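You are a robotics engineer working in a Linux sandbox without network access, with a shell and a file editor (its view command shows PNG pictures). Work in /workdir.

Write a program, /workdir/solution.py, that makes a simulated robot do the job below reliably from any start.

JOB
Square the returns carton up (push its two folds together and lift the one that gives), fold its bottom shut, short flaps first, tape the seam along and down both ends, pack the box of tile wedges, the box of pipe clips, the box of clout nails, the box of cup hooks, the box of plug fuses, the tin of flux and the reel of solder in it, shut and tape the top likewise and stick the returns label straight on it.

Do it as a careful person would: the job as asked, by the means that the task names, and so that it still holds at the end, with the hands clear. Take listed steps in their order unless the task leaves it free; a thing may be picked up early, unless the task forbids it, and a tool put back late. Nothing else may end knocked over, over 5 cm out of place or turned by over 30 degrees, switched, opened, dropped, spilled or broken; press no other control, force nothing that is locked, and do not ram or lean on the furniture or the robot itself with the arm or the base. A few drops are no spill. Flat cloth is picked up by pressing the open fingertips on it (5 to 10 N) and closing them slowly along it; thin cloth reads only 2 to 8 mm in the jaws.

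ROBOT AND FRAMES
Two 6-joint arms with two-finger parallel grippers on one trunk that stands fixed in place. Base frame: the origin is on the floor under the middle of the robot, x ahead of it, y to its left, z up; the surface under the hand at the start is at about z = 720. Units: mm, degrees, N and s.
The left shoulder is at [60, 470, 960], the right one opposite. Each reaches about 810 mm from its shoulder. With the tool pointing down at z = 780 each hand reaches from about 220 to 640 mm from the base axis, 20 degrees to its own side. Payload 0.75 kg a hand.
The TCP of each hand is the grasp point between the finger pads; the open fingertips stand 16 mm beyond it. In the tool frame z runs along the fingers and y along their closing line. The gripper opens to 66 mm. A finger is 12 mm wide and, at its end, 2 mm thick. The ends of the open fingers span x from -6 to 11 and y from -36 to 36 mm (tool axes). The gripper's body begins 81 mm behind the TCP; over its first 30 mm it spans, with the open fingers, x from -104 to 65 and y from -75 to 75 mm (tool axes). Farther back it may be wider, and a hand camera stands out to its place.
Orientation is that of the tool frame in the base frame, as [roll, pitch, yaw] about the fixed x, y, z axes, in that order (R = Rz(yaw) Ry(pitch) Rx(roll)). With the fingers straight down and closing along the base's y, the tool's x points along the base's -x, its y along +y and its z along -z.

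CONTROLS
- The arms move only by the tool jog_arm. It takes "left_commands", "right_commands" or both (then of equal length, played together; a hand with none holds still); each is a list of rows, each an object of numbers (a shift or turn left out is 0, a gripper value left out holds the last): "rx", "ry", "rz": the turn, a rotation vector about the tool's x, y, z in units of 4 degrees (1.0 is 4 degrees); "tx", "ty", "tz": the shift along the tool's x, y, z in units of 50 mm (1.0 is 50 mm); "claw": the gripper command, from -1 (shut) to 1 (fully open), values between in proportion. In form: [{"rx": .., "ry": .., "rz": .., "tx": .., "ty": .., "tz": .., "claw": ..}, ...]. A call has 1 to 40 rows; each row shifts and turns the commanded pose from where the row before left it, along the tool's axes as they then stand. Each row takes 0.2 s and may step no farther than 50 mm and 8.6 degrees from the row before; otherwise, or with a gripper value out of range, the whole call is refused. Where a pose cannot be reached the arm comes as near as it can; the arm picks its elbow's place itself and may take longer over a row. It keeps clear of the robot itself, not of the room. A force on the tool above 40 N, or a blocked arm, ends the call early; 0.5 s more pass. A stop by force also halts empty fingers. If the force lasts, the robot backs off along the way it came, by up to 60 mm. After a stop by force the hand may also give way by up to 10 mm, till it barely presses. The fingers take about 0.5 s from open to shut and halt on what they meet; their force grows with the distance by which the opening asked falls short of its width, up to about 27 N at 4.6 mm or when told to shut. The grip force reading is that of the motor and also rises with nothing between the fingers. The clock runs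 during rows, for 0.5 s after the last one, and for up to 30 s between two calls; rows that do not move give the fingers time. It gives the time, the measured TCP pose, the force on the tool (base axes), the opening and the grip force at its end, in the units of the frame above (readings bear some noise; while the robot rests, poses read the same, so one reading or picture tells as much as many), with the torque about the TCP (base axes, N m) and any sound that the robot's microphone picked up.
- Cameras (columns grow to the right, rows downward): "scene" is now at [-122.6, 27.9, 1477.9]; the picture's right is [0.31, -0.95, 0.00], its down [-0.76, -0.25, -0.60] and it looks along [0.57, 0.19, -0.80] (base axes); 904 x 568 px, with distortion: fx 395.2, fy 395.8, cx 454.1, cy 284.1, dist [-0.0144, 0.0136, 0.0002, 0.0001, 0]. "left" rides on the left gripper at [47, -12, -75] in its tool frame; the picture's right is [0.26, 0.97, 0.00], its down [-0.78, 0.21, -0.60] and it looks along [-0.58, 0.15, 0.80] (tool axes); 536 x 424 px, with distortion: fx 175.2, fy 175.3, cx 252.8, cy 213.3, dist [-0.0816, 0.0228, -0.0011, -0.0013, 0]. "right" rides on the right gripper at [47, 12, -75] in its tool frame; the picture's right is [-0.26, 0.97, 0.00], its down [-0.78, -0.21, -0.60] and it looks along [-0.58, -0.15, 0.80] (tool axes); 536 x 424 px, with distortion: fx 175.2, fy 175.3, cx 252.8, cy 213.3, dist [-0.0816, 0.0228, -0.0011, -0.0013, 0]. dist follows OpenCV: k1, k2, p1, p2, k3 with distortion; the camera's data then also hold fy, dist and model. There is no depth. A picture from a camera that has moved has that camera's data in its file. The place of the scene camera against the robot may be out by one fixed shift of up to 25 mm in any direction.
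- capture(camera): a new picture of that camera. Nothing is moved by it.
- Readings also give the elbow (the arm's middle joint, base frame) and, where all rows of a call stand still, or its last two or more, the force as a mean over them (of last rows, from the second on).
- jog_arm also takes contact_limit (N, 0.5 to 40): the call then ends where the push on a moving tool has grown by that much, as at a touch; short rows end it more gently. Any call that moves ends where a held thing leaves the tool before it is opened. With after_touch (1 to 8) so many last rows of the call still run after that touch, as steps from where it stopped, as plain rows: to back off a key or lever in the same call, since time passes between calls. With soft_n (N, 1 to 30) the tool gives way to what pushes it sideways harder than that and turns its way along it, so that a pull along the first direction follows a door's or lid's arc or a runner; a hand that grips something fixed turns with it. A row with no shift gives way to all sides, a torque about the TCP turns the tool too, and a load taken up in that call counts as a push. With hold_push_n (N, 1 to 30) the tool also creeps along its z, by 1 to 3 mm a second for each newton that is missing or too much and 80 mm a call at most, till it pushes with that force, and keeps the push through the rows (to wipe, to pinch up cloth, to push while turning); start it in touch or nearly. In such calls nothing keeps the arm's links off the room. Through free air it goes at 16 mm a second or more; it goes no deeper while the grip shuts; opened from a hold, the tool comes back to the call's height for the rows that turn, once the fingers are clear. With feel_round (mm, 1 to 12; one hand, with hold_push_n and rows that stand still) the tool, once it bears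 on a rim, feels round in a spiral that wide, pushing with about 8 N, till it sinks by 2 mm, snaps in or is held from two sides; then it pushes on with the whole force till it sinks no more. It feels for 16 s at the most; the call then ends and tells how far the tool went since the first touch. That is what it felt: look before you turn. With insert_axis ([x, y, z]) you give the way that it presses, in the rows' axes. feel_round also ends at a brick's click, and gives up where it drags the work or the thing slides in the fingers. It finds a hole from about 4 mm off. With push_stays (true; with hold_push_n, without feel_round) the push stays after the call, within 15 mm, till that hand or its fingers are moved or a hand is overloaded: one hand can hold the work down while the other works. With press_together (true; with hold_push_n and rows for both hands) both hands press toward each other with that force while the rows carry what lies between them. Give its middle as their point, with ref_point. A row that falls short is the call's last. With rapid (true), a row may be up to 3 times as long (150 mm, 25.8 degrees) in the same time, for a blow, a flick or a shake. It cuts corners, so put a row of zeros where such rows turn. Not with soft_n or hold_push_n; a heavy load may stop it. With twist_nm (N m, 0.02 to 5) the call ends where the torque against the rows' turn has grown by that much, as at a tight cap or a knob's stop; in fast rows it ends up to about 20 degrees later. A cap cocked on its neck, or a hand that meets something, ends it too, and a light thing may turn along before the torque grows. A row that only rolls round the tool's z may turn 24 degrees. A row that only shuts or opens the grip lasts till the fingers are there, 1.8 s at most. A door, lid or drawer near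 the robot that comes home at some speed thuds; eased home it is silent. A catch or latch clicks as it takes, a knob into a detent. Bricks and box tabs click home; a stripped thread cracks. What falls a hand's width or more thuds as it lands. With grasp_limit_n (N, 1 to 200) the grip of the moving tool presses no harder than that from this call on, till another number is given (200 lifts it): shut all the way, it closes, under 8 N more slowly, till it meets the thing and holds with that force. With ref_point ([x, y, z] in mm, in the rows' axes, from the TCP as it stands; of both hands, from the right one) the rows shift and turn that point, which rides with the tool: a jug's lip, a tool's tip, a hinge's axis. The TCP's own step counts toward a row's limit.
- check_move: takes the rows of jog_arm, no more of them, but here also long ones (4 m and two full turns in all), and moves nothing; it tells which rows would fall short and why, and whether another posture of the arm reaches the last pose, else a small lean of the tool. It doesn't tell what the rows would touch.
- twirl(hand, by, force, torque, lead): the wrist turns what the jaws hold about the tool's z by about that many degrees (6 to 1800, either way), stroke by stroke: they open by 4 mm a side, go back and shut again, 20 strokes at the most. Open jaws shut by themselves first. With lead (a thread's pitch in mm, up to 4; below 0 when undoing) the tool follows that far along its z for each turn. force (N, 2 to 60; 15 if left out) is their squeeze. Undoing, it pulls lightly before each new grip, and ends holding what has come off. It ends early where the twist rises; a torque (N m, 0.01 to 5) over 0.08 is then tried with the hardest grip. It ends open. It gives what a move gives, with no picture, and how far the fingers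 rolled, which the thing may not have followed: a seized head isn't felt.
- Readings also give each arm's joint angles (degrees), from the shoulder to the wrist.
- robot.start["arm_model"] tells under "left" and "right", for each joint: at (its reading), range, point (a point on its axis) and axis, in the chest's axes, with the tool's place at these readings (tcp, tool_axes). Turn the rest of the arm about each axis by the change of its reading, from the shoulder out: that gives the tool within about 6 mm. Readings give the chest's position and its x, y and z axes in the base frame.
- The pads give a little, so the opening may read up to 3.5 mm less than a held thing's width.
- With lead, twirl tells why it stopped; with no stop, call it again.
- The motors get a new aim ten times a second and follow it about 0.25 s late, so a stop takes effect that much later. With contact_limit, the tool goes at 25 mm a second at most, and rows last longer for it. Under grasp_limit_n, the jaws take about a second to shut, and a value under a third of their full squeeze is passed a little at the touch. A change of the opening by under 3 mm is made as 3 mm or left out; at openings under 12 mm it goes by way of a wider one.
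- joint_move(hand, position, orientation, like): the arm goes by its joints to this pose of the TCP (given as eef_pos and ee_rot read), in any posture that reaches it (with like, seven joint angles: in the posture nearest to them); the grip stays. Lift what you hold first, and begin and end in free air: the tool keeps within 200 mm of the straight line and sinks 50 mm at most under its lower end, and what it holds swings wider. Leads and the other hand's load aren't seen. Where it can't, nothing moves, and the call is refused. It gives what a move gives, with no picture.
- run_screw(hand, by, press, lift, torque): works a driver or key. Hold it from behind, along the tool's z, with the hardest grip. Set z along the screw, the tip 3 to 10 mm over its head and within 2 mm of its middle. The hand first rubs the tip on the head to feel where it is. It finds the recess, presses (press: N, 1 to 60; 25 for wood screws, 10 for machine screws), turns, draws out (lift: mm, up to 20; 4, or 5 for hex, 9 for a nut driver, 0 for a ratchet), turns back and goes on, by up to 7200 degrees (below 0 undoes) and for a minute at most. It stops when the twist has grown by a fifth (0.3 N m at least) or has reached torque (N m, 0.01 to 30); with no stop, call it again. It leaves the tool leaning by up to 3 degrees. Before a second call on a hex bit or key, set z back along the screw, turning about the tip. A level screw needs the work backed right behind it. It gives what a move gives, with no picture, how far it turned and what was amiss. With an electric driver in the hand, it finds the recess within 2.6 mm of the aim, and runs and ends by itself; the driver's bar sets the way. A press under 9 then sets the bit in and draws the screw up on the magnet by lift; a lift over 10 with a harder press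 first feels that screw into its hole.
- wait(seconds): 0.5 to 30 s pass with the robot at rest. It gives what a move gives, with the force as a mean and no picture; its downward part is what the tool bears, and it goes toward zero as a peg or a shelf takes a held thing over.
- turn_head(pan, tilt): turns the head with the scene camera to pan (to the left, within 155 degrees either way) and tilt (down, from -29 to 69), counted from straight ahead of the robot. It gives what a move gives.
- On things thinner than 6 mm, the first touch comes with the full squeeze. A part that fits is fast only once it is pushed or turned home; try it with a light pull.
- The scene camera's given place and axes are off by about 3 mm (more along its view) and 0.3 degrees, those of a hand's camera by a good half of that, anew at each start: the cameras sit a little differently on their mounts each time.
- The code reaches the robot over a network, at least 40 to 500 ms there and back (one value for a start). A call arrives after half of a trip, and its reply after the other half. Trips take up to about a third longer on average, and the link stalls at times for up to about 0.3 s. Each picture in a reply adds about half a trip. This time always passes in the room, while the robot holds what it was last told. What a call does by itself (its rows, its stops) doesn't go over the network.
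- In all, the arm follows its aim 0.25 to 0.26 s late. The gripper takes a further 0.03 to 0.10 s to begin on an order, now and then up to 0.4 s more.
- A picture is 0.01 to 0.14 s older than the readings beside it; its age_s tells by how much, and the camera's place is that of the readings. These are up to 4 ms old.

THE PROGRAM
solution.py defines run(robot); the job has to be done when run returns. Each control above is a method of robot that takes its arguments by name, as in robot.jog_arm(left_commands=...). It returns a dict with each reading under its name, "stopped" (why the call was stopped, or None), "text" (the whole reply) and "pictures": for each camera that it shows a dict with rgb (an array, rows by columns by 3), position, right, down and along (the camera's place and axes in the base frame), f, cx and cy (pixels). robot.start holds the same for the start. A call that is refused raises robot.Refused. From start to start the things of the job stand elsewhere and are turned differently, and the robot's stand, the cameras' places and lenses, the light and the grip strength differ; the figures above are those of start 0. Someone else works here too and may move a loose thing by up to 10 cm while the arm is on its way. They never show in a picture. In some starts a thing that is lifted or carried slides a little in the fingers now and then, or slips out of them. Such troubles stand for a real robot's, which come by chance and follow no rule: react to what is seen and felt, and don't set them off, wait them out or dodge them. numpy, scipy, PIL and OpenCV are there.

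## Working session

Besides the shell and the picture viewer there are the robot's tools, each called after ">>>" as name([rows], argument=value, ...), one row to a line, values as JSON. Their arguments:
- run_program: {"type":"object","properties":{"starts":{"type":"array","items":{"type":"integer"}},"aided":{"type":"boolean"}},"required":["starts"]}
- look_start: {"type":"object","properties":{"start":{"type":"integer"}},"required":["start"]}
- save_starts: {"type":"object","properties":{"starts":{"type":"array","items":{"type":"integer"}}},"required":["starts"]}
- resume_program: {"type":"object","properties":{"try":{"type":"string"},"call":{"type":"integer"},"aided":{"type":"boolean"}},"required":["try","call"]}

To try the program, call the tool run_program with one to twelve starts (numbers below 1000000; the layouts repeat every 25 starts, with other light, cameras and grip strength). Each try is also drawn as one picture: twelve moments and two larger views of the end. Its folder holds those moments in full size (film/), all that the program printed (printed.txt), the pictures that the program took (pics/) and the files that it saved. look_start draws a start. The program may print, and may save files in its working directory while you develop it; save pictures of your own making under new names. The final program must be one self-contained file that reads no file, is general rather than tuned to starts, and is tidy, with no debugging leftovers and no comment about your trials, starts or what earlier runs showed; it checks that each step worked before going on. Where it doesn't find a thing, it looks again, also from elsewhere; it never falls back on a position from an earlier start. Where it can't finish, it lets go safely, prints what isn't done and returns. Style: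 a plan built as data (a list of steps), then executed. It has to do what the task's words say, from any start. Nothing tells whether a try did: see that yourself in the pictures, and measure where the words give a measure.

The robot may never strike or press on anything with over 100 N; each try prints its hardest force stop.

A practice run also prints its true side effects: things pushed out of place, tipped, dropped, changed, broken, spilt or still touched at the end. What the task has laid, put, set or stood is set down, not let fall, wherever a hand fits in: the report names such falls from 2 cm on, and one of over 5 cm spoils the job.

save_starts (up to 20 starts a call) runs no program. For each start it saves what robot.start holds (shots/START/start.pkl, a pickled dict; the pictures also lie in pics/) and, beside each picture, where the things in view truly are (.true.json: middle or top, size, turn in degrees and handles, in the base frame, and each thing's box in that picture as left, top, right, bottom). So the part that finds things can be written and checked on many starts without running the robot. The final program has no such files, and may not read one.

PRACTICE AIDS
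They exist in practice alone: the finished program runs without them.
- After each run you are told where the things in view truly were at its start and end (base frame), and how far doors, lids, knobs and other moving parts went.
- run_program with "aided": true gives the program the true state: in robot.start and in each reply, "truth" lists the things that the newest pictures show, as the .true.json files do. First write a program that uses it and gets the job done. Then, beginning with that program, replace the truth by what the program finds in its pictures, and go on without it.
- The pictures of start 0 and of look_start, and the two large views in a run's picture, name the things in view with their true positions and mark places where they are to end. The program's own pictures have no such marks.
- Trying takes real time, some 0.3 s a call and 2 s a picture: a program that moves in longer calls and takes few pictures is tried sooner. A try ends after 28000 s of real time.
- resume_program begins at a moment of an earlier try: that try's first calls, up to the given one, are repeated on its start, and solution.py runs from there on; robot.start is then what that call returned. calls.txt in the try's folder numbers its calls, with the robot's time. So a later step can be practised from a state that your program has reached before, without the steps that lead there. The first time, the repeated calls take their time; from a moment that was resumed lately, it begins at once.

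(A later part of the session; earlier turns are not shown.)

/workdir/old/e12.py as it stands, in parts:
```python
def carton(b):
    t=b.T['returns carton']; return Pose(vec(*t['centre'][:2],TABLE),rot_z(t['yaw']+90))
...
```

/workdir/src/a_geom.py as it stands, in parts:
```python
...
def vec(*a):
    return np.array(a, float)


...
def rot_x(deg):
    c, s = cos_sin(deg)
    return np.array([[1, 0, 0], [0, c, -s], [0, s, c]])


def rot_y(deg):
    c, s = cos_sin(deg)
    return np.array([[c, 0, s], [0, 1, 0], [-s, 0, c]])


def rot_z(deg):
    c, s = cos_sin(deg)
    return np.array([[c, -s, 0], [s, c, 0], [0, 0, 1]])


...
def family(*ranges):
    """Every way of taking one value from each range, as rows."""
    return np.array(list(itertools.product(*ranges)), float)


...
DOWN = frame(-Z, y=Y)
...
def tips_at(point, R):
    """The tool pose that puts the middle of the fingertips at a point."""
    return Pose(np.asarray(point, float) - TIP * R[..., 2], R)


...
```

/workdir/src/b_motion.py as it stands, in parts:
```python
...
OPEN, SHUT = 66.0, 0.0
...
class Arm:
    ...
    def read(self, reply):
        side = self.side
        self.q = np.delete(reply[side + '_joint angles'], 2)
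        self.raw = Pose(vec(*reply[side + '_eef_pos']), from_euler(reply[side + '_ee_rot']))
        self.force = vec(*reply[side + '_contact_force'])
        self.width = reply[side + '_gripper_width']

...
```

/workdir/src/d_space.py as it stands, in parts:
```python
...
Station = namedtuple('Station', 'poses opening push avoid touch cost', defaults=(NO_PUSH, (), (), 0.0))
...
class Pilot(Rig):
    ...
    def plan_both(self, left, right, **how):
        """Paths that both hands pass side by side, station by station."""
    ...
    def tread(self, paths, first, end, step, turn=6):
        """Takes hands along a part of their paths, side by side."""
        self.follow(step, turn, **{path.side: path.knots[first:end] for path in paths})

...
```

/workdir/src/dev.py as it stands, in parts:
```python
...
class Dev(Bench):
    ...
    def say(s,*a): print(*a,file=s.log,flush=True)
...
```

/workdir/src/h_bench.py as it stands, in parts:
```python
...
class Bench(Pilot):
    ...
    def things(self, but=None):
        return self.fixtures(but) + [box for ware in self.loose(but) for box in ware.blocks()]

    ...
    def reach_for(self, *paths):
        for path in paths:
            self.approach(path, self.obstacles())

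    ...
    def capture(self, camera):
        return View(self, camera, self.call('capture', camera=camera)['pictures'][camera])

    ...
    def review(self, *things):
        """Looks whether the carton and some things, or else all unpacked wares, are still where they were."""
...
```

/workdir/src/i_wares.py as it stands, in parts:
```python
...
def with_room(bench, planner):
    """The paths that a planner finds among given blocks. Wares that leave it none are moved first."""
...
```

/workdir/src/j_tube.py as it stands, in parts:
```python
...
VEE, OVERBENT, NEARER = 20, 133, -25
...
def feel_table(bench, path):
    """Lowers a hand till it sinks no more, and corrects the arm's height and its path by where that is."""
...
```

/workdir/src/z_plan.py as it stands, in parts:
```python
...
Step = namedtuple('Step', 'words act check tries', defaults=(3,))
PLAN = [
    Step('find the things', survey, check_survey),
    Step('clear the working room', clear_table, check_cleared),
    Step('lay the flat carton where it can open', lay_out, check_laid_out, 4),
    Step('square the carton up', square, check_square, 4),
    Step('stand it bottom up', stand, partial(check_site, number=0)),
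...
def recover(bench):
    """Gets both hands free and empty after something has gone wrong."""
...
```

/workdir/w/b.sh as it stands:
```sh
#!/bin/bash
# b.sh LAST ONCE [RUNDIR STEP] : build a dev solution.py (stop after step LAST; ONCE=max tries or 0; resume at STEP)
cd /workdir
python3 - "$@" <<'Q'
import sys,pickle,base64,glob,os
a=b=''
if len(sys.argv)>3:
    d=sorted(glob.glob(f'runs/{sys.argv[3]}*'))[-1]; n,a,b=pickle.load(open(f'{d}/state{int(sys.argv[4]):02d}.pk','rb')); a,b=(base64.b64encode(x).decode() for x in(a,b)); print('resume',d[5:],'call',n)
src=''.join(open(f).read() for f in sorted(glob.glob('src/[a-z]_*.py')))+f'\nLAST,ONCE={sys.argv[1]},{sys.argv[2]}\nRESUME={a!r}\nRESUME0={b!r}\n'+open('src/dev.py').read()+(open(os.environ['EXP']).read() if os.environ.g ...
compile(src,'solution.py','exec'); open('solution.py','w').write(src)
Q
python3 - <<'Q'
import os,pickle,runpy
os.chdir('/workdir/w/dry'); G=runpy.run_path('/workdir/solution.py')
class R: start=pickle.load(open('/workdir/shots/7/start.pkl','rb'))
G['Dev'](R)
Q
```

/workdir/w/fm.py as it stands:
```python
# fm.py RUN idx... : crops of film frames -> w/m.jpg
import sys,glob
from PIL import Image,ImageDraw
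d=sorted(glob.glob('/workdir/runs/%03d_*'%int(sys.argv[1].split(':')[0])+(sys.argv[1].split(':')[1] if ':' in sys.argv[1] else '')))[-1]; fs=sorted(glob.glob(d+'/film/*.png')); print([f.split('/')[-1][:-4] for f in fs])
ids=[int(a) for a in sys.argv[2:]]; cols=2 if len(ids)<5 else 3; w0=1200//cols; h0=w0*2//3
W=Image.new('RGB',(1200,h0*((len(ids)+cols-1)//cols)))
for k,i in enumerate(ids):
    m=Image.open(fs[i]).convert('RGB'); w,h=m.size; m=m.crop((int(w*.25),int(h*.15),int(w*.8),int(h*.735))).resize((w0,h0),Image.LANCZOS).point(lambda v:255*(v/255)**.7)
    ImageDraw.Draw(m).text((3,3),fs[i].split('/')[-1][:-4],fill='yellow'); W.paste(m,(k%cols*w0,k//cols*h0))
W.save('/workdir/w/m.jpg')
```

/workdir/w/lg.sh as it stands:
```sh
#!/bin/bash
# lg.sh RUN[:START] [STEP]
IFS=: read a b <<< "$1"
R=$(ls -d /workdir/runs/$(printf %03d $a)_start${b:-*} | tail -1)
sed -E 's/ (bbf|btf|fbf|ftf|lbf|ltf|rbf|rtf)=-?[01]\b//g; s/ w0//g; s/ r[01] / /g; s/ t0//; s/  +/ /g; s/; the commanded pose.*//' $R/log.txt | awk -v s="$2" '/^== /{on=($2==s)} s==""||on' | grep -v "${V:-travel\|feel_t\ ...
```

```bash
cd /workdir; cat > x/a.py <<'E'
def ang(b):
    r=b.robot.capture(camera='scene'); b.n+=1; T={t['name'][15:]:t for t in r['truth']}
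    if not any('wall' in n for n in T): r=b.robot.capture(camera='right'); b.n+=1; T={t['name'][15:]:t for t in r['truth']}
    return ' '.join(f"{n[0]}={t['now']:.1f}@{t['centre'][2]:.0f}" for n,t in T.items() if n.endswith('wall'))
def L(pose,blocks,tilt,force=0,gap=0,up=0,down=3):
    pitches, rolls = family((-10, 0, 10, 20), (0, 180)).T
    R = np.array([pose.R @ rot_x(-tilt) @ rot_y(-pitch) @ DOWN @ rot_z(roll) for pitch, roll in zip(pitches, rolls)])
    return Station(tips_at(pose @ vec(NEARER,122+gap,1+up), R), SHUT, pose.R@vec(0,-force,-down*(force>0)), blocks, (), np.abs(pitches) / 30)
def Rr(pose,blocks,vee,force=0,gap=0,up=0,lift=0):
    pitches = np.arange(-10, 31, 5)
    R = np.array([pose.R @ rot_x(vee) @ rot_y(-pitch) @ DOWN for pitch in pitches])
    y=-290+8*math.tan(math.radians(vee+5))*0-gap
    return Station(tips_at(pose @ (NEARER, y, 1+up) + OPEN / 2 * R[..., 1], R), OPEN, pose.R @ vec(0, force, lift), blocks, (), np.abs(pitches) / 25)
def exp(b):
    first=True
    for tilt,vee in ((26,20),(36,20),(16,20),(26,5)):
        b.say('  CONFIG',tilt,vee)
        pose,bl=b.carton.pose,b.things()
        l,r=partial(L,pose,bl,tilt),partial(Rr,pose,bl,vee)
        pairs=[(l(0,g,u),r(0,g,u)) for g,u in ((10,60),(9,12),(9,4),(0,2))]
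        pairs+=[(l(12),r(12,up=2))]
        Fs=(16,20,24,27,30)
        pairs+=[(l(F),r(F,up=22)) for F in Fs]
        pairs+=[(l(10),r(10,up=22)),(l(8),r(8,up=2)),(l(0,9,4),r(0,9,4)),(l(0,10,60),r(0,10,60))]
        try:
            paths=b.plan_both(*map(list,zip(*pairs)),turn=11)
            b.reach_for(*paths); b.tread(paths,1,3,8)
            if first:
                for path in paths: feel_table(b,path)
            first=False
            b.tread(paths,2,5,4)
            for k in range(5,5+len(Fs)):
                b.tread(paths,k,k+1,4); a=ang(b); b.say('    >>',Fs[k-5],a)
            b.tread(paths,-4,None,6)
        except Trouble as e:
            b.say('T',e); recover(b)
        b.review()
PLAN[3]=Step('exp',exp,lambda b:0)
E
EXP=x/a.py w/b.sh 3 1 085_start121 3
```

```text
resume 085_start121 call 79
```

>>> resume_program(try="085_start121", call=79, aided=true)

```text
start 121: the program ran to its end; ended at 311 s after 45 calls; force stops 0; side effects: none; picture: runs/087_start121/film.png
truly, at the start (base frame, mm): returns carton middle [307.0, -8.0, 722.0], turned -81.0 degrees; box of tile wedges middle [490.0, 319.0, 738.0], turned 22.0 degrees; returns carton inside top [263.0, -15.0, 808.0], turned -81.0 degrees; box of pipe clips middle [307.0, 271.0, 737.0], turned -166.0 degrees; box of clout nails middle [350.0, 359.0, 736.0], turned -95.0 degrees; box of cup hooks middle [274.0, 368.0, 734.0], turned -71.0 degrees; box of plug fuses middle [610.0, 153.0, 731.0], turned 16.0 degrees; tin of flux middle [597.0, 298.0, 737.0], turned -162.0 degrees; reel of solder middle [485.0, 209.0, 734.0], turned 25.0 degrees; returns label middle [711.0, -259.0, 795.0], turned -77.0 degrees; returns carton left wall middle [301.0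, 27.0, 729.0], turned to 2.0 degrees (shut 90.0, open 0.0); returns carton back wall middle [334.0, -176.0, 732.0], turned to 178.0 degrees (shut 90.0, open 0.0); returns carton front bottom flap middle [214.0, -23.0, 722.0], turned to 0.0 degrees (shut 90.0, open 0.0); returns carton left bottom flap middle [212.0, 12.0, 729.0], turned to 0.0 degrees (shut 90.0, open 0.0); returns carton back bottom flap middle [242.0, -191.0, 732.0], turned to 0.0 degrees (shut 90.0, open 0.0); returns carton left top flap middle [390.0, 41.0, 729.0], turned to 0.0 degrees (shut 90.0, open 0.0)
truly, at the end (base frame, mm): returns carton middle [371.0, 99.0, 722.0], turned -93.0 degrees; box of tile wedges middle [490.0, 319.0, 738.0], turned 22.0 degrees; returns carton inside top [326.0, 101.0, 808.0], turned -93.0 degrees; box of pipe clips middle [307.0, 271.0, 737.0], turned -166.0 degrees; box of clout nails middle [350.0, 359.0, 736.0], turned -95.0 degrees; box of cup hooks middle [274.0, 368.0, 734.0], turned -71.0 degrees; box of plug fuses middle [610.0, 153.0, 731.0], turned 16.0 degrees; tin of flux middle [597.0, 298.0, 737.0], turned -162.0 degrees; reel of solder middle [411.0, 269.0, 734.0], turned 30.0 degrees; returns label middle [711.0, -259.0, 795.0], turned -77.0 degrees; red tape gun middle [468.0, -349.0, 749.0], turned -12.0 degrees
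truly, parts that move: returns carton left wall turns from 90 (shut) to 0 (open) degrees: 2 at the start, 2 to 9.6 on the way, 2 at the end; returns carton back wall turns from 90 (shut) to 0 (open) degrees: 178 at the start, 170.4 to 178 on the way, 178 at the end; returns carton front bottom flap turns from 90 (shut) to 0 (open) degrees: 0 at the start, 0 to 0.1 on the way, -0 at the end; returns carton left bottom flap turns from 90 (shut) to 0 (open) degrees: 0 at the start, 0 to 0.4 on the way, 0.2 at the end; returns carton back bottom flap turns from 90 (shut) to 0 (open) degrees: 0 at the start, 0 to 0.3 on the way, 0.3 at the end; returns carton left top flap turns from 90 (shut) to 0 (open) degrees: 0 at the start, 0 to 0.4 on the way, 0.4 at the end; returns carton right wall turns from 90 (shut) to 0 (open) degrees: 2 at the start, 2 to 9.6 on the way, 2 at the end; returns carton front top flap turns from 90 (shut) to 0 (open) degrees: 0 at the start, -0.1 to 0 on the way, -0.1 at the end
done
```

```bash
cd /workdir; w/lg.sh 87 3
```

```text
== 3 exp n=79 t=246 cpu=1
 CONFIG 26 20
83 exp L 311,174,738 e -2,3,-1 F -1,1,2 R 313,-241,752 e -2,-1,0 F 0,0,2 w66
 felt left [-1.4 1.7 -1.2]
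 felt right [ 1.4 -1.6 -3. ]
90 exp L 311,162,736 e -2,-1,1 F -4,15,7 R 312,-230,749 e -2,1,0 F -2,-12,4 w66
91 exp L 312,161,736 e -1,-1,0 F -3,20,6 R 317,-230,771 e 3,1,1 F 2,-16,-3 w66
 >> 16 r=2.0@741 l=2.0@733 b=178.0@746
93 exp L 312,160,736 e 0,-2,0 F -3,22,5 R 317,-230,771 e 3,1,1 F 2,-19,0 w66
 >> 20 r=2.0@742 l=2.0@733 b=178.0@747
95 exp L 313,160,736 e 0,-2,0 F -3,25,4 R 317,-230,771 e 3,2,2 F 3,-21,-1 w66
 >> 24 r=2.0@742 l=2.0@733 b=178.0@747
97 exp L 313,160,736 e 1,-2,0 F -3,29,3 R 316,-230,771 e 2,2,2 F 2,-27,1 w66
 >> 27 r=6.1@739 l=6.0@737 b=173.9@751
99 exp L 313,160,735 e 1,-2,0 F -2,29,1 R 316,-229,772 e 2,2,2 F 2,-27,0 w66
 >> 30 r=9.6@736 l=9.6@740 b=170.4@754
101 exp L 311,174,794 e -2,1,-1 F 3,-3,-4 R 313,-243,806 e -1,-2,-1 F 1,0,-3 w66
 [104s] C 368,99,722 y-92
 carton 338,33,0 -> 369,93,-3 0 q0.92
 CONFIG 36 20
T the left hand finds no room at [355. 235. 746.]
 [105s] C 368,99,722 y-92
 carton 369,93,-3 -> 370,94,-4 0 q0.92
 CONFIG 16 20
108 exp L 359,229,742 e 2,-1,1 F 1,0,2 R 329,-178,751 e 1,0,0 F 1,-1,1 w66
109 exp L 354,221,737 e -2,0,1 F -5,16,10 R 330,-168,750 e 1,1,1 F -3,-16,5 w66
110 exp L 355,221,737 e -1,0,1 F -6,18,9 R 329,-168,770 e 1,0,0 F 0,-13,-3 w66
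 >> 16 r=2.0@741 l=2.0@733 b=178.0@746
112 exp L 355,220,737 e -1,-1,1 F -5,26,7 R 330,-168,771 e 2,1,1 F 1,-21,-2 w66
 >> 20 r=2.0@741 l=2.0@733 b=178.0@746
114 exp L 355,221,737 e -1,0,1 F -4,28,6 R 330,-168,771 e 1,1,1 F 0,-24,-2 w66
 >> 24 r=2.0@741 l=2.0@733 b=178.0@746
116 exp L 357,220,737 e 1,-1,1 F -2,27,3 R 331,-169,771 e 3,0,1 F -1,-24,-2 w66
 >> 27 r=2.0@741 l=2.0@733 b=178.0@746
118 exp L 357,220,736 e 1,-1,0 F -3,33,4 R 332,-168,771 e 3,1,2 F -1,-30,-2 w66
 >> 30 r=2.0@742 l=2.0@733 b=178.0@747
120 exp L 354,232,796 e 0,1,-1 F 3,-2,-2 R 329,-179,808 e 1,-1,0 F 1,1,-3 w66
 [123s] C 371,99,722 y-93
 carton 370,94,-4 -> 373,94,-4 0 q0.92
 CONFIG 26 5
T the left hand finds no room at [359. 233. 739.]
 [124s] C 371,99,722 y-93
 carton 373,94,-4 -> 373,94,-4 0 q0.92
```

```bash
cd /workdir; ls runs/087_start121/film | head -20; python3 w/fm.py 87 0 1 2 3 4 5; V=zzz w/lg.sh 87 3 | sed -n 18,28p
```

```text
00_246s.png
01_260s.png
02_266s.png
03_269s.png
04_270s.png
05_282s.png
06_283s.png
07_296s.png
08_298s.png
09_300s.png
10_311s.png
11_311s.png
['00_246s', '01_260s', '02_266s', '03_269s', '04_270s', '05_282s', '06_283s', '07_296s', '08_298s', '09_300s', '10_311s', '11_311s']
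93 exp L 312,160,736 e 0,-2,0 F -3,22,5 R 317,-230,771 e 3,1,1 F 2,-19,0 w66
 >> 20 r=2.0@742 l=2.0@733 b=178.0@747
95 exp L 313,160,736 e 0,-2,0 F -3,25,4 R 317,-230,771 e 3,2,2 F 3,-21,-1 w66
 >> 24 r=2.0@742 l=2.0@733 b=178.0@747
97 exp L 313,160,736 e 1,-2,0 F -3,29,3 R 316,-230,771 e 2,2,2 F 2,-27,1 w66
 >> 27 r=6.1@739 l=6.0@737 b=173.9@751
99 exp L 313,160,735 e 1,-2,0 F -2,29,1 R 316,-229,772 e 2,2,2 F 2,-27,0 w66
 >> 30 r=9.6@736 l=9.6@740 b=170.4@754
101 exp L 311,174,794 e -2,1,-1 F 3,-3,-4 R 313,-243,806 e -1,-2,-1 F 1,0,-3 w66
102 travel L 318,462,1053 e 0,0,0 F 0,-1,-2 heard:thud
103 travel R 303,-476,1052 e 3,0,-1 F 0,0,-2 w66
```

View /workdir/w/m.jpg

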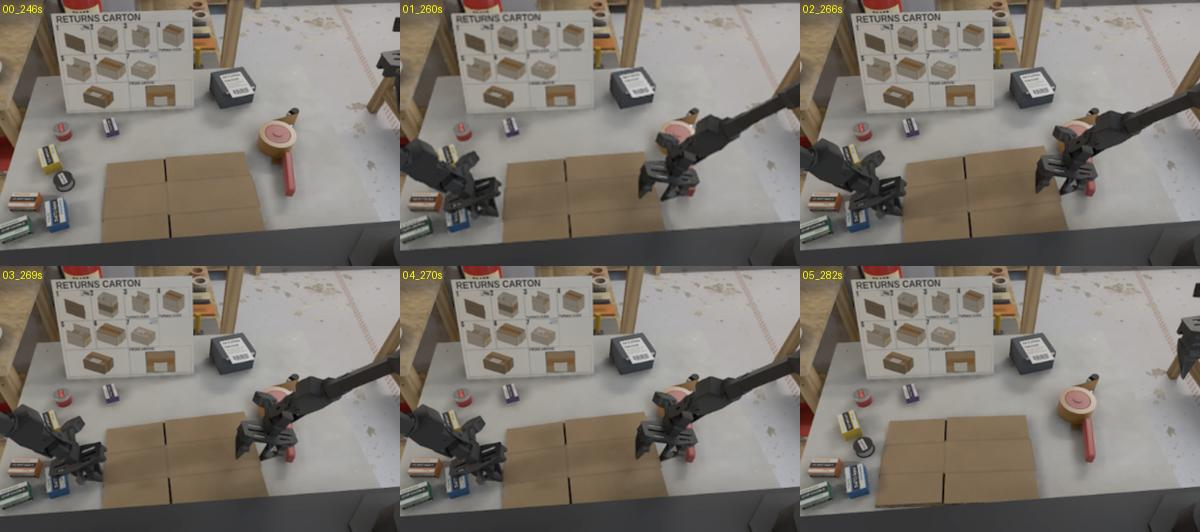

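```bash
cd /workdir; python3 - <<'E'
s=open('x/a.py').read()
a=s.index('def exp(b):')
s=s[:a]+'''def exp(b):
    first=True
    for tilt,vee in ((34,20),(42,20),(26,5),(34,5)):
        b.say('  CONFIG',tilt,vee)
        Fs=(15,18,21,24,27)
        def mk(bl):
            pose=b.carton.pose
            l,r=partial(L,pose,bl,tilt),partial(Rr,pose,bl,vee)
            pairs=[(l(0,g,u),r(0,g,u)) for g,u in ((10,60),(9,12),(9,4),(0,2))]
            pairs+=[(l(12),r(12,up=2))]
            pairs+=[(l(F),r(F,up=22)) for F in Fs]
            pairs+=[(l(10),r(10,up=22)),(l(8),r(8,up=2)),(l(0,9,4),r(0,9,4)),(l(0,10,60),r(0,10,60))]
            return b.plan_both(*map(list,zip(*pairs)),turn=11)
        try:
            paths=with_room(b,mk)
            b.reach_for(*paths); b.tread(paths,1,3,8)
            if first:
                for path in paths: feel_table(b,path)
            first=False
            b.tread(paths,2,5,4)
            for k in range(5,9+len(Fs)):
                b.tread(paths,k,k+1,4); a=ang(b); b.say('    >>',(Fs+(0,)*4)[k-5],a)
        except Trouble as e:
            b.say('T',e); recover(b)
        b.review()
PLAN[3]=Step('exp',exp,lambda b:0)
'''
open('x/a.py','w').write(s)
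E
EXP=x/a.py w/b.sh 3 1 085_start121 3
```

```text
resume 085_start121 call 79
```

>>> resume_program(try="085_start121", call=79, aided=true)

```text
start 121: the program ran to its end; ended at 415 s after 120 calls; force stops 0; side effects: none; picture: runs/088_start121/film.png
truly, at the start (base frame, mm): returns carton middle [307.0, -8.0, 722.0], turned -81.0 degrees; box of tile wedges middle [490.0, 319.0, 738.0], turned 22.0 degrees; returns carton inside top [263.0, -15.0, 808.0], turned -81.0 degrees; box of pipe clips middle [307.0, 271.0, 737.0], turned -166.0 degrees; box of clout nails middle [350.0, 359.0, 736.0], turned -95.0 degrees; box of cup hooks middle [274.0, 368.0, 734.0], turned -71.0 degrees; box of plug fuses middle [610.0, 153.0, 731.0], turned 16.0 degrees; tin of flux middle [597.0, 298.0, 737.0], turned -162.0 degrees; reel of solder middle [485.0, 209.0, 734.0], turned 25.0 degrees; returns label middle [711.0, -259.0, 795.0], turned -77.0 degrees; returns carton left wall middle [301.0, 27.0, 729.0], turned to 2.0 degrees (shut 90.0, open 0.0); returns carton back wall middle [334.0, -176.0, 732.0], turned to 178.0 degrees (shut 90.0, open 0.0); returns carton front bottom flap middle [214.0, -23.0, 722.0], turned to 0.0 degrees (shut 90.0, open 0.0); returns carton left bottom flap middle [212.0, 12.0, 729.0], turned to 0.0 degrees (shut 90.0, open 0.0); returns carton back bottom flap middle [242.0, -191.0, 732.0], turned to 0.0 degrees (shut 90.0, open 0.0); returns carton left top flap middle [390.0, 41.0, 729.0], turned to 0.0 degrees (shut 90.0, open 0.0)
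truly, at the end (base frame, mm): returns carton middle [344.0, 49.0, 722.0], turned -89.0 degrees; box of tile wedges middle [490.0, 319.0, 738.0], turned 22.0 degrees; returns carton inside top [299.0, 48.0, 808.0], turned -89.0 degrees; box of pipe clips middle [503.0, 215.0, 737.0], turned 151.0 degrees; box of clout nails middle [350.0, 359.0, 736.0], turned -95.0 degrees; box of cup hooks middle [274.0, 368.0, 734.0], turned -71.0 degrees; box of plug fuses middle [610.0, 153.0, 731.0], turned 16.0 degrees; tin of flux middle [597.0, 298.0, 737.0], turned -162.0 degrees; reel of solder middle [411.0, 269.0, 734.0], turned 30.0 degrees; returns label middle [711.0, -259.0, 795.0], turned -77.0 degrees; red tape gun middle [468.0, -349.0, 749.0], turned -12.0 degrees
truly, parts that move: returns carton left wall turns from 90 (shut) to 0 (open) degrees: 2 at the start, 2 to 9.9 on the way, 2 at the end; returns carton back wall turns from 90 (shut) to 0 (open) degrees: 178 at the start, 170.1 to 178 on the way, 178 at the end; returns carton front bottom flap turns from 90 (shut) to 0 (open) degrees: 0 at the start, 0 to 0.1 on the way, 0 at the end; returns carton left bottom flap turns from 90 (shut) to 0 (open) degrees: 0 at the start, 0 to 0.1 on the way, 0.1 at the end; returns carton back bottom flap turns from 90 (shut) to 0 (open) degrees: 0 at the start, 0 to 0 on the way, 0 at the end; returns carton left top flap turns from 90 (shut) to 0 (open) degrees: 0 at the start, 0 to 0.1 on the way, 0.1 at the end; returns carton right wall turns from 90 (shut) to 0 (open) degrees: 2 at the start, 2 to 9.9 on the way, 2 at the end; returns carton front top flap turns from 90 (shut) to 0 (open) degrees: 0 at the start, 0 to 0.2 on the way, 0.2 at the end
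done
```

```bash
cd /workdir; V='feel_t\|back_out\|grip [LR]\|^ \[[0-9]*[slr]\]$\|convey\|travel.*[0-9]$' w/lg.sh 88 3 | awk '/>>/{print p, $0; p=""; next} /exp L/{if(p)print p; p=$0; next} {if(p)print p; p=""; print}' | sed 's/ w66//'
```

```text
== 3 exp n=79 t=246 cpu=1
 CONFIG 34 20
83 exp L 311,175,738 e -2,1,0 F -2,2,2 R 314,-240,752 e 0,0,1 F 1,0,1
 felt left [-1.4 1.7 -2.2]
 felt right [ 1.4 -1.6 -3.2]
90 exp L 310,163,736 e -2,-1,1 F -3,15,8 R 314,-230,750 e 0,1,0 F 0,-11,1
91 exp L 310,162,736 e -2,-2,2 F -5,17,10 R 315,-230,770 e 1,1,0 F 1,-14,-3  >> 15 r=2.0@741 l=2.0@733 b=178.0@746
93 exp L 311,162,736 e -2,-2,1 F -6,20,9 R 314,-230,770 e 0,2,1 F 2,-15,-2  >> 18 r=9.2@735 l=9.2@739 b=170.8@753
95 exp L 311,162,736 e -2,-2,1 F -4,24,9 R 316,-229,771 e 2,2,2 F 2,-20,1  >> 21 r=9.4@736 l=9.4@739 b=170.6@753
97 exp L 311,162,736 e -2,-2,1 F -4,26,10 R 316,-229,771 e 2,2,2 F 2,-22,0  >> 24 r=9.4@736 l=9.4@740 b=170.6@753
99 exp L 312,162,736 e -1,-2,2 F -6,30,9 R 317,-229,771 e 3,2,2 F 3,-26,2  >> 27 r=9.5@736 l=9.5@740 b=170.5@754
101 exp L 312,161,736 e -1,-3,2 F -2,11,8 R 317,-230,772 e 3,1,2 F 1,-7,-2  >> 0 r=9.6@736 l=9.6@740 b=170.4@754
103 exp L 312,161,736 e -1,-3,1 F -2,8,8 R 318,-231,751 e 4,0,1 F 0,-10,2  >> 0 r=2.5@725 b=177.5@733 l=2.5@729
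105 exp L 310,174,736 e -3,1,-2 F 2,-1,-4 R 317,-239,751 e 3,1,0 F 3,2,-4  >> 0 r=2.0@725 b=178.0@732 l=2.0@729
107 exp L 310,175,792 e -3,1,-2 F 2,-2,-4 R 314,-242,808 e 0,0,1 F 3,2,-3  >> 0 r=2.0@725 l=2.0@729 b=178.0@732
 [111s] C 341,38,722 y-89 rw=2
 carton 338,33,0 -> 341,32,0 0 q0.93
 CONFIG 42 20
 hand sees box of pipe clips q0.62 310,268,13 -> 312,266,13 err 4,-4,-1
 [123s] C 341,38,722 y-89
 carton 341,32,0 -> 340,33,1 0 q0.93
127 exp L 311,176,735 e -3,2,-1 F -1,1,2 R 316,-243,751 e -2,-2,0 F -2,-1,2
128 exp L 310,165,732 e -4,0,-1 F -3,13,7 R 318,-230,750 e 1,2,1 F 0,-13,2
129 exp L 311,164,732 e -3,-1,0 F -3,15,4 R 319,-230,770 e 1,2,1 F 1,-13,-2  >> 15 r=2.0@742 b=178.0@747 l=2.0@733
131 exp L 312,164,732 e -2,-1,-1 F -3,19,5 R 321,-230,771 e 3,2,2 F 4,-16,-2  >> 18 r=2.0@742 b=178.0@747 l=2.0@733
133 exp L 312,164,732 e -2,-1,-1 F -3,20,3 R 321,-231,771 e 3,1,2 F 2,-18,-2  >> 21 r=2.0@742 b=178.0@747 l=2.0@733
135 exp L 312,164,732 e -2,-1,-1 F -4,26,6 R 321,-230,771 e 3,2,2 F 3,-22,-2  >> 24 r=2.0@742 b=178.0@747 l=2.0@733
137 exp L 313,163,732 e -1,-2,-1 F -5,28,9 R 322,-230,772 e 4,2,2 F 2,-23,-1  >> 27 r=2.0@743 b=178.0@748 l=2.0@733
139 exp L 313,163,733 e -1,-3,0 F -2,11,4 R 322,-231,772 e 4,1,2 F 2,-9,-2  >> 0 r=2.0@743 b=178.0@748 l=2.0@733
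141 exp L 313,163,733 e -1,-3,0 F 0,9,5 R 320,-232,750 e 3,0,1 F -2,-9,2  >> 0 r=2.0@726 b=178.0@732 l=2.0@729
143 exp L 310,173,736 e -4,-2,-1 F 2,-2,-4 R 319,-240,752 e 1,1,0 F 2,3,-3  >> 0 r=2.0@724 l=2.0@731 b=178.0@731
145 exp L 313,176,791 e -1,1,-2 F 3,-1,-2 R 317,-245,806 e -1,-3,-1 F 0,1,-2  >> 0 r=2.0@725 l=2.0@729 b=178.0@732
 [149s] C 340,46,722 y-89
 carton 340,33,1 -> 339,41,1 0 q0.93
 CONFIG 26 5
152 exp L 308,181,738 e -4,2,-1 F -1,1,2 R 318,-226,744 e 0,1,1 F 0,-1,3
153 exp L 310,171,735 e -2,1,-1 F -4,18,8 R 319,-216,743 e 1,2,2 F -3,-14,9
154 exp L 311,170,735 e -1,0,-1 F -4,18,9 R 321,-215,764 e 3,2,2 F 2,-12,-4  >> 15 r=8.9@733 b=171.1@751 l=8.9@742
156 exp L 311,170,735 e -1,0,-1 F -5,24,7 R 321,-215,765 e 3,2,3 F 2,-16,-1  >> 18 r=9.1@733 b=170.9@751 l=9.1@743
158 exp L 311,170,734 e -1,0,-1 F -6,25,10 R 320,-215,765 e 3,3,3 F 2,-18,-2  >> 21 r=9.2@733 b=170.8@752 l=9.2@743
160 exp L 311,170,735 e -1,0,-1 F -6,30,10 R 322,-215,765 e 4,3,4 F 0,-23,-1  >> 24 r=9.4@734 b=170.6@752 l=9.4@743
162 exp L 311,170,734 e -1,0,-1 F -6,32,10 R 322,-214,766 e 4,3,4 F 1,-24,-2  >> 27 r=9.5@734 b=170.5@753 l=9.5@743
164 exp L 311,170,734 e -1,0,-1 F -4,13,11 R 323,-216,766 e 6,2,4 F 0,-9,-1  >> 0 r=9.5@734 b=170.5@753 l=9.5@743
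166 exp L 311,170,734 e -1,0,-1 F -2,13,11 R 323,-217,744 e 5,0,2 F 0,-11,2  >> 0 r=2.0@723 b=178.0@730 l=2.0@732
168 exp L 309,180,739 e -3,1,-1 F 2,-2,-3 R 319,-223,745 e 2,4,2 F 2,3,-3  >> 0 r=2.0@724 b=178.0@731 l=2.0@729
170 exp L 308,182,794 e -4,2,-2 F 2,-2,-2 R 317,-229,800 e -1,-1,0 F 0,2,-3  >> 0 r=2.0@725 b=178.0@732 l=2.0@729
 [174s] C 342,47,722 y-89
 carton 339,41,1 -> 341,43,1 0 q0.93
 CONFIG 34 5
177 exp L 311,184,738 e -3,1,0 F -1,2,2 R 319,-224,745 e 0,1,2 F 1,0,2
178 exp L 312,173,734 e -3,0,-1 F -4,15,9 R 320,-215,743 e 0,2,1 F -3,-14,10
179 exp L 312,173,733 e -3,0,-1 F -6,20,12 R 323,-213,764 e 3,3,2 F 1,-12,-4  >> 15 r=8.8@733 b=171.2@751 l=8.8@743
181 exp L 312,173,733 e -2,0,-1 F -8,25,12 R 322,-214,764 e 3,3,2 F 1,-15,-3  >> 18 r=9.1@733 b=170.9@751 l=9.1@744
183 exp L 312,173,733 e -2,0,-1 F -8,29,14 R 323,-213,765 e 3,4,3 F 1,-18,-2  >> 21 r=9.3@733 b=170.7@752 l=9.3@744
185 exp L 313,173,733 e -2,0,-1 F -8,31,12 R 323,-213,765 e 3,4,4 F 2,-22,-2  >> 24 r=9.5@733 b=170.5@752 l=9.5@744
187 exp L 313,173,734 e -2,-1,-1 F -6,31,8 R 323,-213,766 e 4,3,4 F 1,-23,-1  >> 27 r=9.8@734 b=170.2@753 l=9.8@745
189 exp L 313,172,734 e -2,-1,-1 F -6,14,10 R 324,-214,767 e 4,3,5 F 2,-9,-4  >> 0 r=9.9@734 b=170.1@754 l=9.9@745
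191 exp L 312,172,733 e -2,-1,-1 F -6,15,12 R 325,-215,746 e 6,1,4 F 1,-8,1  >> 0 r=2.8@723 b=177.2@732 l=2.8@734
193 exp L 312,182,736 e -2,0,-2 F 3,-2,-3 R 321,-223,747 e 1,2,3 F 3,2,-3  >> 0 r=2.0@725 b=178.0@732 l=2.0@729
195 exp L 312,182,793 e -2,-1,-1 F 2,-2,-3 R 318,-229,800 e -1,-3,0 F 1,1,-4  >> 0 r=2.0@725 b=178.0@732 l=2.0@729
 [199s] C 344,49,722 y-89
 carton 341,43,1 -> 344,44,1 0 q0.93
```

```bash
cd /workdir; sed -i 's/for tilt,vee in ((34,20),(42,20),(26,5),(34,5)):/for tilt,vee in ((30,13),(30,9),(25,10),(35,10),(30,4),(20,9)):/; s/Fs=(15,18,21,24,27)/Fs=(8,11,14,17,20)/; s/pairs+=\[(l(12),r(12,up=2))\]/pairs+=[(l(8),r(8,up=2))]/; s/b.tread(paths,k,k+1,4); a=ang(b); b.say(.    >>.,(Fs+(0,)\*4)\[k-5\],a)/b.tread(paths,k,k+1,4); k<10 and b.say("    >>",Fs[k-5],ang(b))/' x/a.py; tail -8 x/a.py; EXP=x/a.py w/b.sh 3 1 085_start121 3
```

```text
            first=False
            b.tread(paths,2,5,4)
            for k in range(5,9+len(Fs)):
                b.tread(paths,k,k+1,4); k<10 and b.say("    >>",Fs[k-5],ang(b))
        except Trouble as e:
            b.say('T',e); recover(b)
        b.review()
PLAN[3]=Step('exp',exp,lambda b:0)
resume 085_start121 call 79
```

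>>> resume_program(try="085_start121", call=79, aided=true)

```text
start 121: the program ran to its end; ended at 441 s after 132 calls; force stops 1, the hardest at 42 N; side effects: none; picture: runs/089_start121/film.png
truly, at the start (base frame, mm): returns carton middle [307.0, -8.0, 722.0], turned -81.0 degrees; box of tile wedges middle [490.0, 319.0, 738.0], turned 22.0 degrees; returns carton inside top [263.0, -15.0, 808.0], turned -81.0 degrees; box of pipe clips middle [307.0, 271.0, 737.0], turned -166.0 degrees; box of clout nails middle [350.0, 359.0, 736.0], turned -95.0 degrees; box of cup hooks middle [274.0, 368.0, 734.0], turned -71.0 degrees; box of plug fuses middle [610.0, 153.0, 731.0], turned 16.0 degrees; tin of flux middle [597.0, 298.0, 737.0], turned -162.0 degrees; reel of solder middle [485.0, 209.0, 734.0], turned 25.0 degrees; returns label middle [711.0, -259.0, 795.0], turned -77.0 degrees; returns carton left wall middle [301.0, 27.0, 729.0], turned to 2.0 degrees (shut 90.0, open 0.0); returns carton back wall middle [334.0, -176.0, 732.0], turned to 178.0 degrees (shut 90.0, open 0.0); returns carton front bottom flap middle [214.0, -23.0, 722.0], turned to 0.0 degrees (shut 90.0, open 0.0); returns carton left bottom flap middle [212.0, 12.0, 729.0], turned to 0.0 degrees (shut 90.0, open 0.0); returns carton back bottom flap middle [242.0, -191.0, 732.0], turned to 0.0 degrees (shut 90.0, open 0.0); returns carton left top flap middle [390.0, 41.0, 729.0], turned to 0.0 degrees (shut 90.0, open 0.0)
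truly, at the end (base frame, mm): returns carton middle [351.0, 48.0, 722.0], turned -88.0 degrees; box of tile wedges middle [490.0, 319.0, 738.0], turned 22.0 degrees; returns carton inside top [306.0, 46.0, 808.0], turned -88.0 degrees; box of pipe clips middle [306.0, 267.0, 737.0], turned -166.0 degrees; box of clout nails middle [350.0, 359.0, 736.0], turned -95.0 degrees; box of cup hooks middle [274.0, 368.0, 734.0], turned -71.0 degrees; box of plug fuses middle [610.0, 153.0, 731.0], turned 16.0 degrees; tin of flux middle [597.0, 298.0, 737.0], turned -162.0 degrees; reel of solder middle [411.0, 269.0, 734.0], turned 30.0 degrees; returns label middle [711.0, -259.0, 795.0], turned -77.0 degrees; red tape gun middle [468.0, -349.0, 749.0], turned -12.0 degrees
truly, parts that move: returns carton left wall turns from 90 (shut) to 0 (open) degrees: 2 at the start, 2 to 9.7 on the way, 2 at the end; returns carton back wall turns from 90 (shut) to 0 (open) degrees: 178 at the start, 170.3 to 178 on the way, 178 at the end; returns carton front bottom flap turns from 90 (shut) to 0 (open) degrees: 0 at the start, 0 to 0.2 on the way, 0.2 at the end; returns carton left bottom flap turns from 90 (shut) to 0 (open) degrees: 0 at the start, 0 to 0 on the way, 0 at the end; returns carton back bottom flap turns from 90 (shut) to 0 (open) degrees: 0 at the start, 0 to 0 on the way, 0 at the end; returns carton left top flap turns from 90 (shut) to 0 (open) degrees: 0 at the start, 0 to 0 on the way, 0 at the end; returns carton right wall turns from 90 (shut) to 0 (open) degrees: 2 at the start, 2 to 9.7 on the way, 2 at the end; returns carton front top flap turns from 90 (shut) to 0 (open) degrees: 0 at the start, 0 to 0.3 on the way, 0.3 at the end
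done
```

```bash
cd /workdir; V='feel_t\|back_out\|grip [LR]\|^ \[[0-9]*[slr]\]$\|convey\|travel.*[0-9]$' w/lg.sh 89 3 | awk '/>>/{print p, $0; p=""; next} /exp L/{p=$0; next} {print}' | sed -E 's/ w66//; s/ [lb]=[^ ]*//g' | grep -v '^ \[' 
```

```text
== 3 exp n=79 t=246 cpu=0
 CONFIG 30 13
 felt left [-1.4 1.7 -1.2]
 felt right [ 1.4 -1.6 -2.7]
91 exp L 311,162,735 e -1,-1,0 F -3,10,6 R 315,-227,766 e 1,1,0 F 1,-6,-4  >> 8 r=2.0@740
93 exp L 311,162,735 e -2,-1,0 F -2,13,4 R 316,-228,767 e 2,1,1 F 2,-11,-2  >> 11 r=2.0@741
95 exp L 311,162,735 e -1,-1,0 F -3,16,6 R 316,-228,767 e 1,1,1 F 1,-12,-2  >> 14 r=2.0@742
97 exp L 312,162,735 e -1,-2,0 F -3,20,8 R 316,-227,767 e 2,1,1 F 1,-16,-3  >> 17 r=2.0@742
99 exp L 312,162,735 e 0,-1,0 F -4,23,7 R 317,-227,768 e 3,1,2 F 1,-20,-2  >> 20 r=2.0@742
 carton 338,33,0 -> 340,34,1 0 q0.93
 CONFIG 30 9
112 exp L 313,163,735 e -1,-1,0 F -4,12,10 R 319,-225,765 e 2,1,1 F 1,-7,-4  >> 8 r=2.0@741
114 exp L 313,163,735 e 0,-1,0 F -4,14,11 R 320,-225,765 e 2,1,1 F 1,-7,-2  >> 11 r=2.0@741
116 exp L 313,163,735 e 0,-1,0 F -2,15,6 R 320,-225,765 e 2,1,2 F 1,-12,-3  >> 14 r=2.0@741
118 exp L 314,163,735 e 0,-1,0 F -4,20,8 R 320,-225,765 e 3,1,2 F 2,-16,-2  >> 17 r=2.0@742
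120 exp L 314,163,735 e 0,-1,0 F -4,22,10 R 321,-225,766 e 4,1,2 F 0,-17,-2  >> 20 r=2.0@742
 carton 340,34,1 -> 341,35,1 0 q0.93
 CONFIG 25 10
133 exp L 313,164,735 e -2,0,0 F -4,11,10 R 322,-224,766 e 3,1,1 F 1,-7,-4  >> 8 r=2.0@742
135 exp L 315,163,735 e -1,-1,0 F -4,15,8 R 322,-224,766 e 3,1,2 F 2,-11,-3  >> 11 r=2.0@742
137 exp L 315,163,736 e -1,-1,0 F -4,17,7 R 322,-224,766 e 3,1,2 F 3,-13,-2  >> 14 r=2.0@742
139 exp L 315,163,736 e -1,-1,0 F -5,20,9 R 322,-224,767 e 3,1,3 F 1,-14,-3  >> 17 r=2.0@742
141 exp L 315,162,736 e -1,-1,0 F -5,24,11 R 322,-224,767 e 3,1,2 F 2,-19,-2  >> 20 r=2.0@743
 carton 341,35,1 -> 344,36,1 0 q0.93
 CONFIG 35 10
154 exp L 319,167,737 e 2,0,3 F -5,11,19 R 323,-222,766 e 1,2,2 F 1,-7,-4  >> 8 r=2.0@742
156 exp L 320,167,737 e 2,0,3 F -5,15,18 R 323,-223,767 e 1,2,2 F 2,-8,-3  >> 11 r=2.0@742
158 exp L 320,167,737 e 2,0,3 F -6,21,20 R 323,-223,767 e 1,2,2 F 1,-12,-2  >> 14 r=2.0@742
160 exp L 320,167,737 e 3,0,3 F -6,22,22 R 323,-223,767 e 2,2,2 F 1,-14,-3  >> 17 r=2.2@742
162 exp L 320,167,737 e 3,0,2 F -5,23,16 R 323,-222,768 e 2,3,3 F 1,-19,0  >> 20 r=9.7@736
 carton 344,36,1 -> 345,37,1 0 q0.93
 CONFIG 30 4
175 exp L 314,171,735 e -2,4,0 F -9,18,17 R 325,-216,764 e -1,5,3 F 0,-4,-4  >> 8 r=2.0@737
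177 exp L 314,171,735 e -2,4,0 F -9,21,17 R 324,-216,764 e -2,5,3 F 0,-7,-3  >> 11 r=2.0@737
179 exp L 314,171,735 e -2,4,0 F -9,26,18 R 325,-216,764 e -1,5,3 F 1,-10,-2  >> 14 r=2.0@737
181 exp L 314,171,735 e -2,4,0 F -9,30,19 R 326,-215,765 e 0,6,4 F 1,-13,-3  >> 17 r=5.4@735
 TROUBLE stopped in row 1 (left hand): the force on the tool passed its limit at 42 N (the readings are from after the stop)
T stopped in row 1 (left hand): the force on the tool passed its limit at 42 N (the readings are from after the stop)
 carton 345,37,1 -> 350,42,2 0 q0.93
 CONFIG 20 9
195 exp L 320,169,736 e -1,1,0 F -7,18,15 R 334,-218,765 e 2,1,1 F 2,-5,-3  >> 8 r=2.0@741
197 exp L 320,169,736 e -1,0,0 F -8,23,17 R 335,-217,766 e 3,2,2 F 3,-8,-4  >> 11 r=2.0@741
199 exp L 320,169,736 e -1,0,0 F -10,24,18 R 335,-217,766 e 2,2,2 F 1,-12,-3  >> 14 r=2.0@741
201 exp L 320,169,736 e -1,1,-1 F -11,31,19 R 335,-217,767 e 2,2,3 F 2,-16,-2  >> 17 r=2.0@742
203 exp L 320,169,736 e -1,1,-1 F -11,35,19 R 335,-217,767 e 2,2,3 F 0,-20,-2  >> 20 r=2.0@742
 carton 350,42,2 -> 350,43,1 0 q0.93
```

```bash
cd /workdir; V='zzz' w/lg.sh 89 3 | grep -v '>>' | sed -E 's/ R .*//' | grep -v "^[0-9]* travel$\|^ \[" | sed -n '1,75p' | cut -c1-90 | paste - - | column -t -s$'\t' | cut -c1-170
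```

```text
bash: column: command not found
```

```bash
cd /workdir; V='zzz' w/lg.sh 89 3 | grep -v '>>' | sed -E 's/ R .*//' | grep -v "^[0-9]* travel$\|^ \[" | sed -n '1,80p' | cut -c1-70 | paste - - ; python3 w/fm.py 89 4 7 9
```

```text
== 3 exp n=79 t=246 cpu=0	 CONFIG 30 13
80 travel L 312,175,796 e 0,1,1 F 1,0,1	82 grip
83 exp L 311,174,739 e -2,2,0 F -2,2,3	84 feel_table L 311,174,736 e -2,2,-1 F -2,1,2
85 feel_table L 311,174,735 e -1,1,2 F -7,11,16	86 feel_table L 312,174,735 e -1,1,4 F -13,17,28
 felt left [-1.4 1.7 -1.2]	87 feel_table
88 feel_table	89 feel_table
 felt right [ 1.4 -1.6 -2.7]	90 exp L 310,163,735 e -2,0,0 F -4,10,8
91 exp L 311,162,735 e -1,-1,0 F -3,10,6	93 exp L 311,162,735 e -2,-1,0 F -2,13,4
95 exp L 311,162,735 e -1,-1,0 F -3,16,6	97 exp L 312,162,735 e -1,-2,0 F -3,20,8
99 exp L 312,162,735 e 0,-1,0 F -4,23,7	101 exp L 312,162,735 e -1,-1,0 F -3,11,6
102 exp L 312,162,735 e -1,-1,0 F -3,11,8	103 exp L 311,172,737 e -2,0,-2 F 2,-2,-3
104 exp L 309,174,793 e -1,1,-2 F 3,-2,-3	105 travel L 319,461,1053 e 1,0,1 F 1,-1,-3
 carton 338,33,0 -> 340,34,1 0 q0.93	 CONFIG 30 9
108 travel L 313,177,796 e -1,3,1 F 0,0,1	110 exp L 313,174,738 e -1,2,-1 F -1,2,3
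111 exp L 313,164,735 e -1,0,0 F -4,11,9	112 exp L 313,163,735 e -1,-1,0 F -4,12,10
114 exp L 313,163,735 e 0,-1,0 F -4,14,11	116 exp L 313,163,735 e 0,-1,0 F -2,15,6
118 exp L 314,163,735 e 0,-1,0 F -4,20,8	120 exp L 314,163,735 e 0,-1,0 F -4,22,10
122 exp L 315,162,735 e 1,-2,0 F -1,9,5	123 exp L 315,162,735 e 1,-2,0 F -2,10,6
124 exp L 313,173,738 e -1,0,-1 F 2,-2,-3	125 exp L 311,175,794 e 0,1,-1 F 4,-3,-3
126 travel L 318,462,1054 e 0,1,1 F 1,1,-2	 carton 340,34,1 -> 341,35,1 0 q0.93
 CONFIG 25 10	129 travel L 314,175,796 e -2,1,1 F 1,0,0
131 exp L 312,175,738 e -4,2,-2 F -1,2,2	132 exp L 313,164,736 e -2,0,0 F -6,14,13
133 exp L 313,164,735 e -2,0,0 F -4,11,10	135 exp L 315,163,735 e -1,-1,0 F -4,15,8
137 exp L 315,163,736 e -1,-1,0 F -4,17,7	139 exp L 315,163,736 e -1,-1,0 F -5,20,9
141 exp L 315,162,736 e -1,-1,0 F -5,24,11	143 exp L 315,162,736 e -1,-1,0 F -4,14,7
144 exp L 315,162,736 e -1,-1,0 F -2,9,12	145 exp L 314,174,738 e -1,1,-1 F 2,-2,-4
146 exp L 314,176,795 e -1,2,0 F 3,-3,-1	147 travel L 317,463,1052 e 0,2,-1 F 0,1,-2
 carton 341,35,1 -> 344,36,1 0 q0.93	 CONFIG 35 10
150 travel L 316,176,795 e -1,-1,1 F 1,-1,1	152 exp L 315,177,738 e -3,1,0 F -2,2,2
153 exp L 319,168,737 e 2,1,3 F -6,15,22	154 exp L 319,167,737 e 2,0,3 F -5,11,19
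156 exp L 320,167,737 e 2,0,3 F -5,15,18	158 exp L 320,167,737 e 2,0,3 F -6,21,20
160 exp L 320,167,737 e 3,0,3 F -6,22,22	162 exp L 320,167,737 e 3,0,2 F -5,23,16
164 exp L 320,166,737 e 3,-1,3 F -3,13,19	165 exp L 320,167,737 e 3,0,3 F -2,10,15
166 exp L 315,177,737 e -3,1,-1 F 3,-1,-3	167 exp L 315,178,794 e -2,1,0 F 2,-2,-3
168 travel L 320,465,1054 e 2,4,1 F 0,0,-3	 carton 344,36,1 -> 345,37,1 0 q0.93
 CONFIG 30 4	171 travel L 315,176,794 e -2,0,-1 F 1,0,2
173 exp L 313,178,738 e -3,2,-1 F -3,1,3	174 exp L 314,171,735 e -2,4,0 F -5,16,10
175 exp L 314,171,735 e -2,4,0 F -9,18,17	177 exp L 314,171,735 e -2,4,0 F -9,21,17
179 exp L 314,171,735 e -2,4,0 F -9,26,18	181 exp L 314,171,735 e -2,4,0 F -9,30,19
 TROUBLE stopped in row 1 (left hand): the force on the tool passed it	183 exp L 314,170,735 e 0,0,0 F -2,0,4
['00_246s', '01_267s', '02_270s', '03_298s', '04_302s', '05_331s', '06_347s', '07_363s', '08_391s', '09_410s', '10_425s', '11_441s']
```

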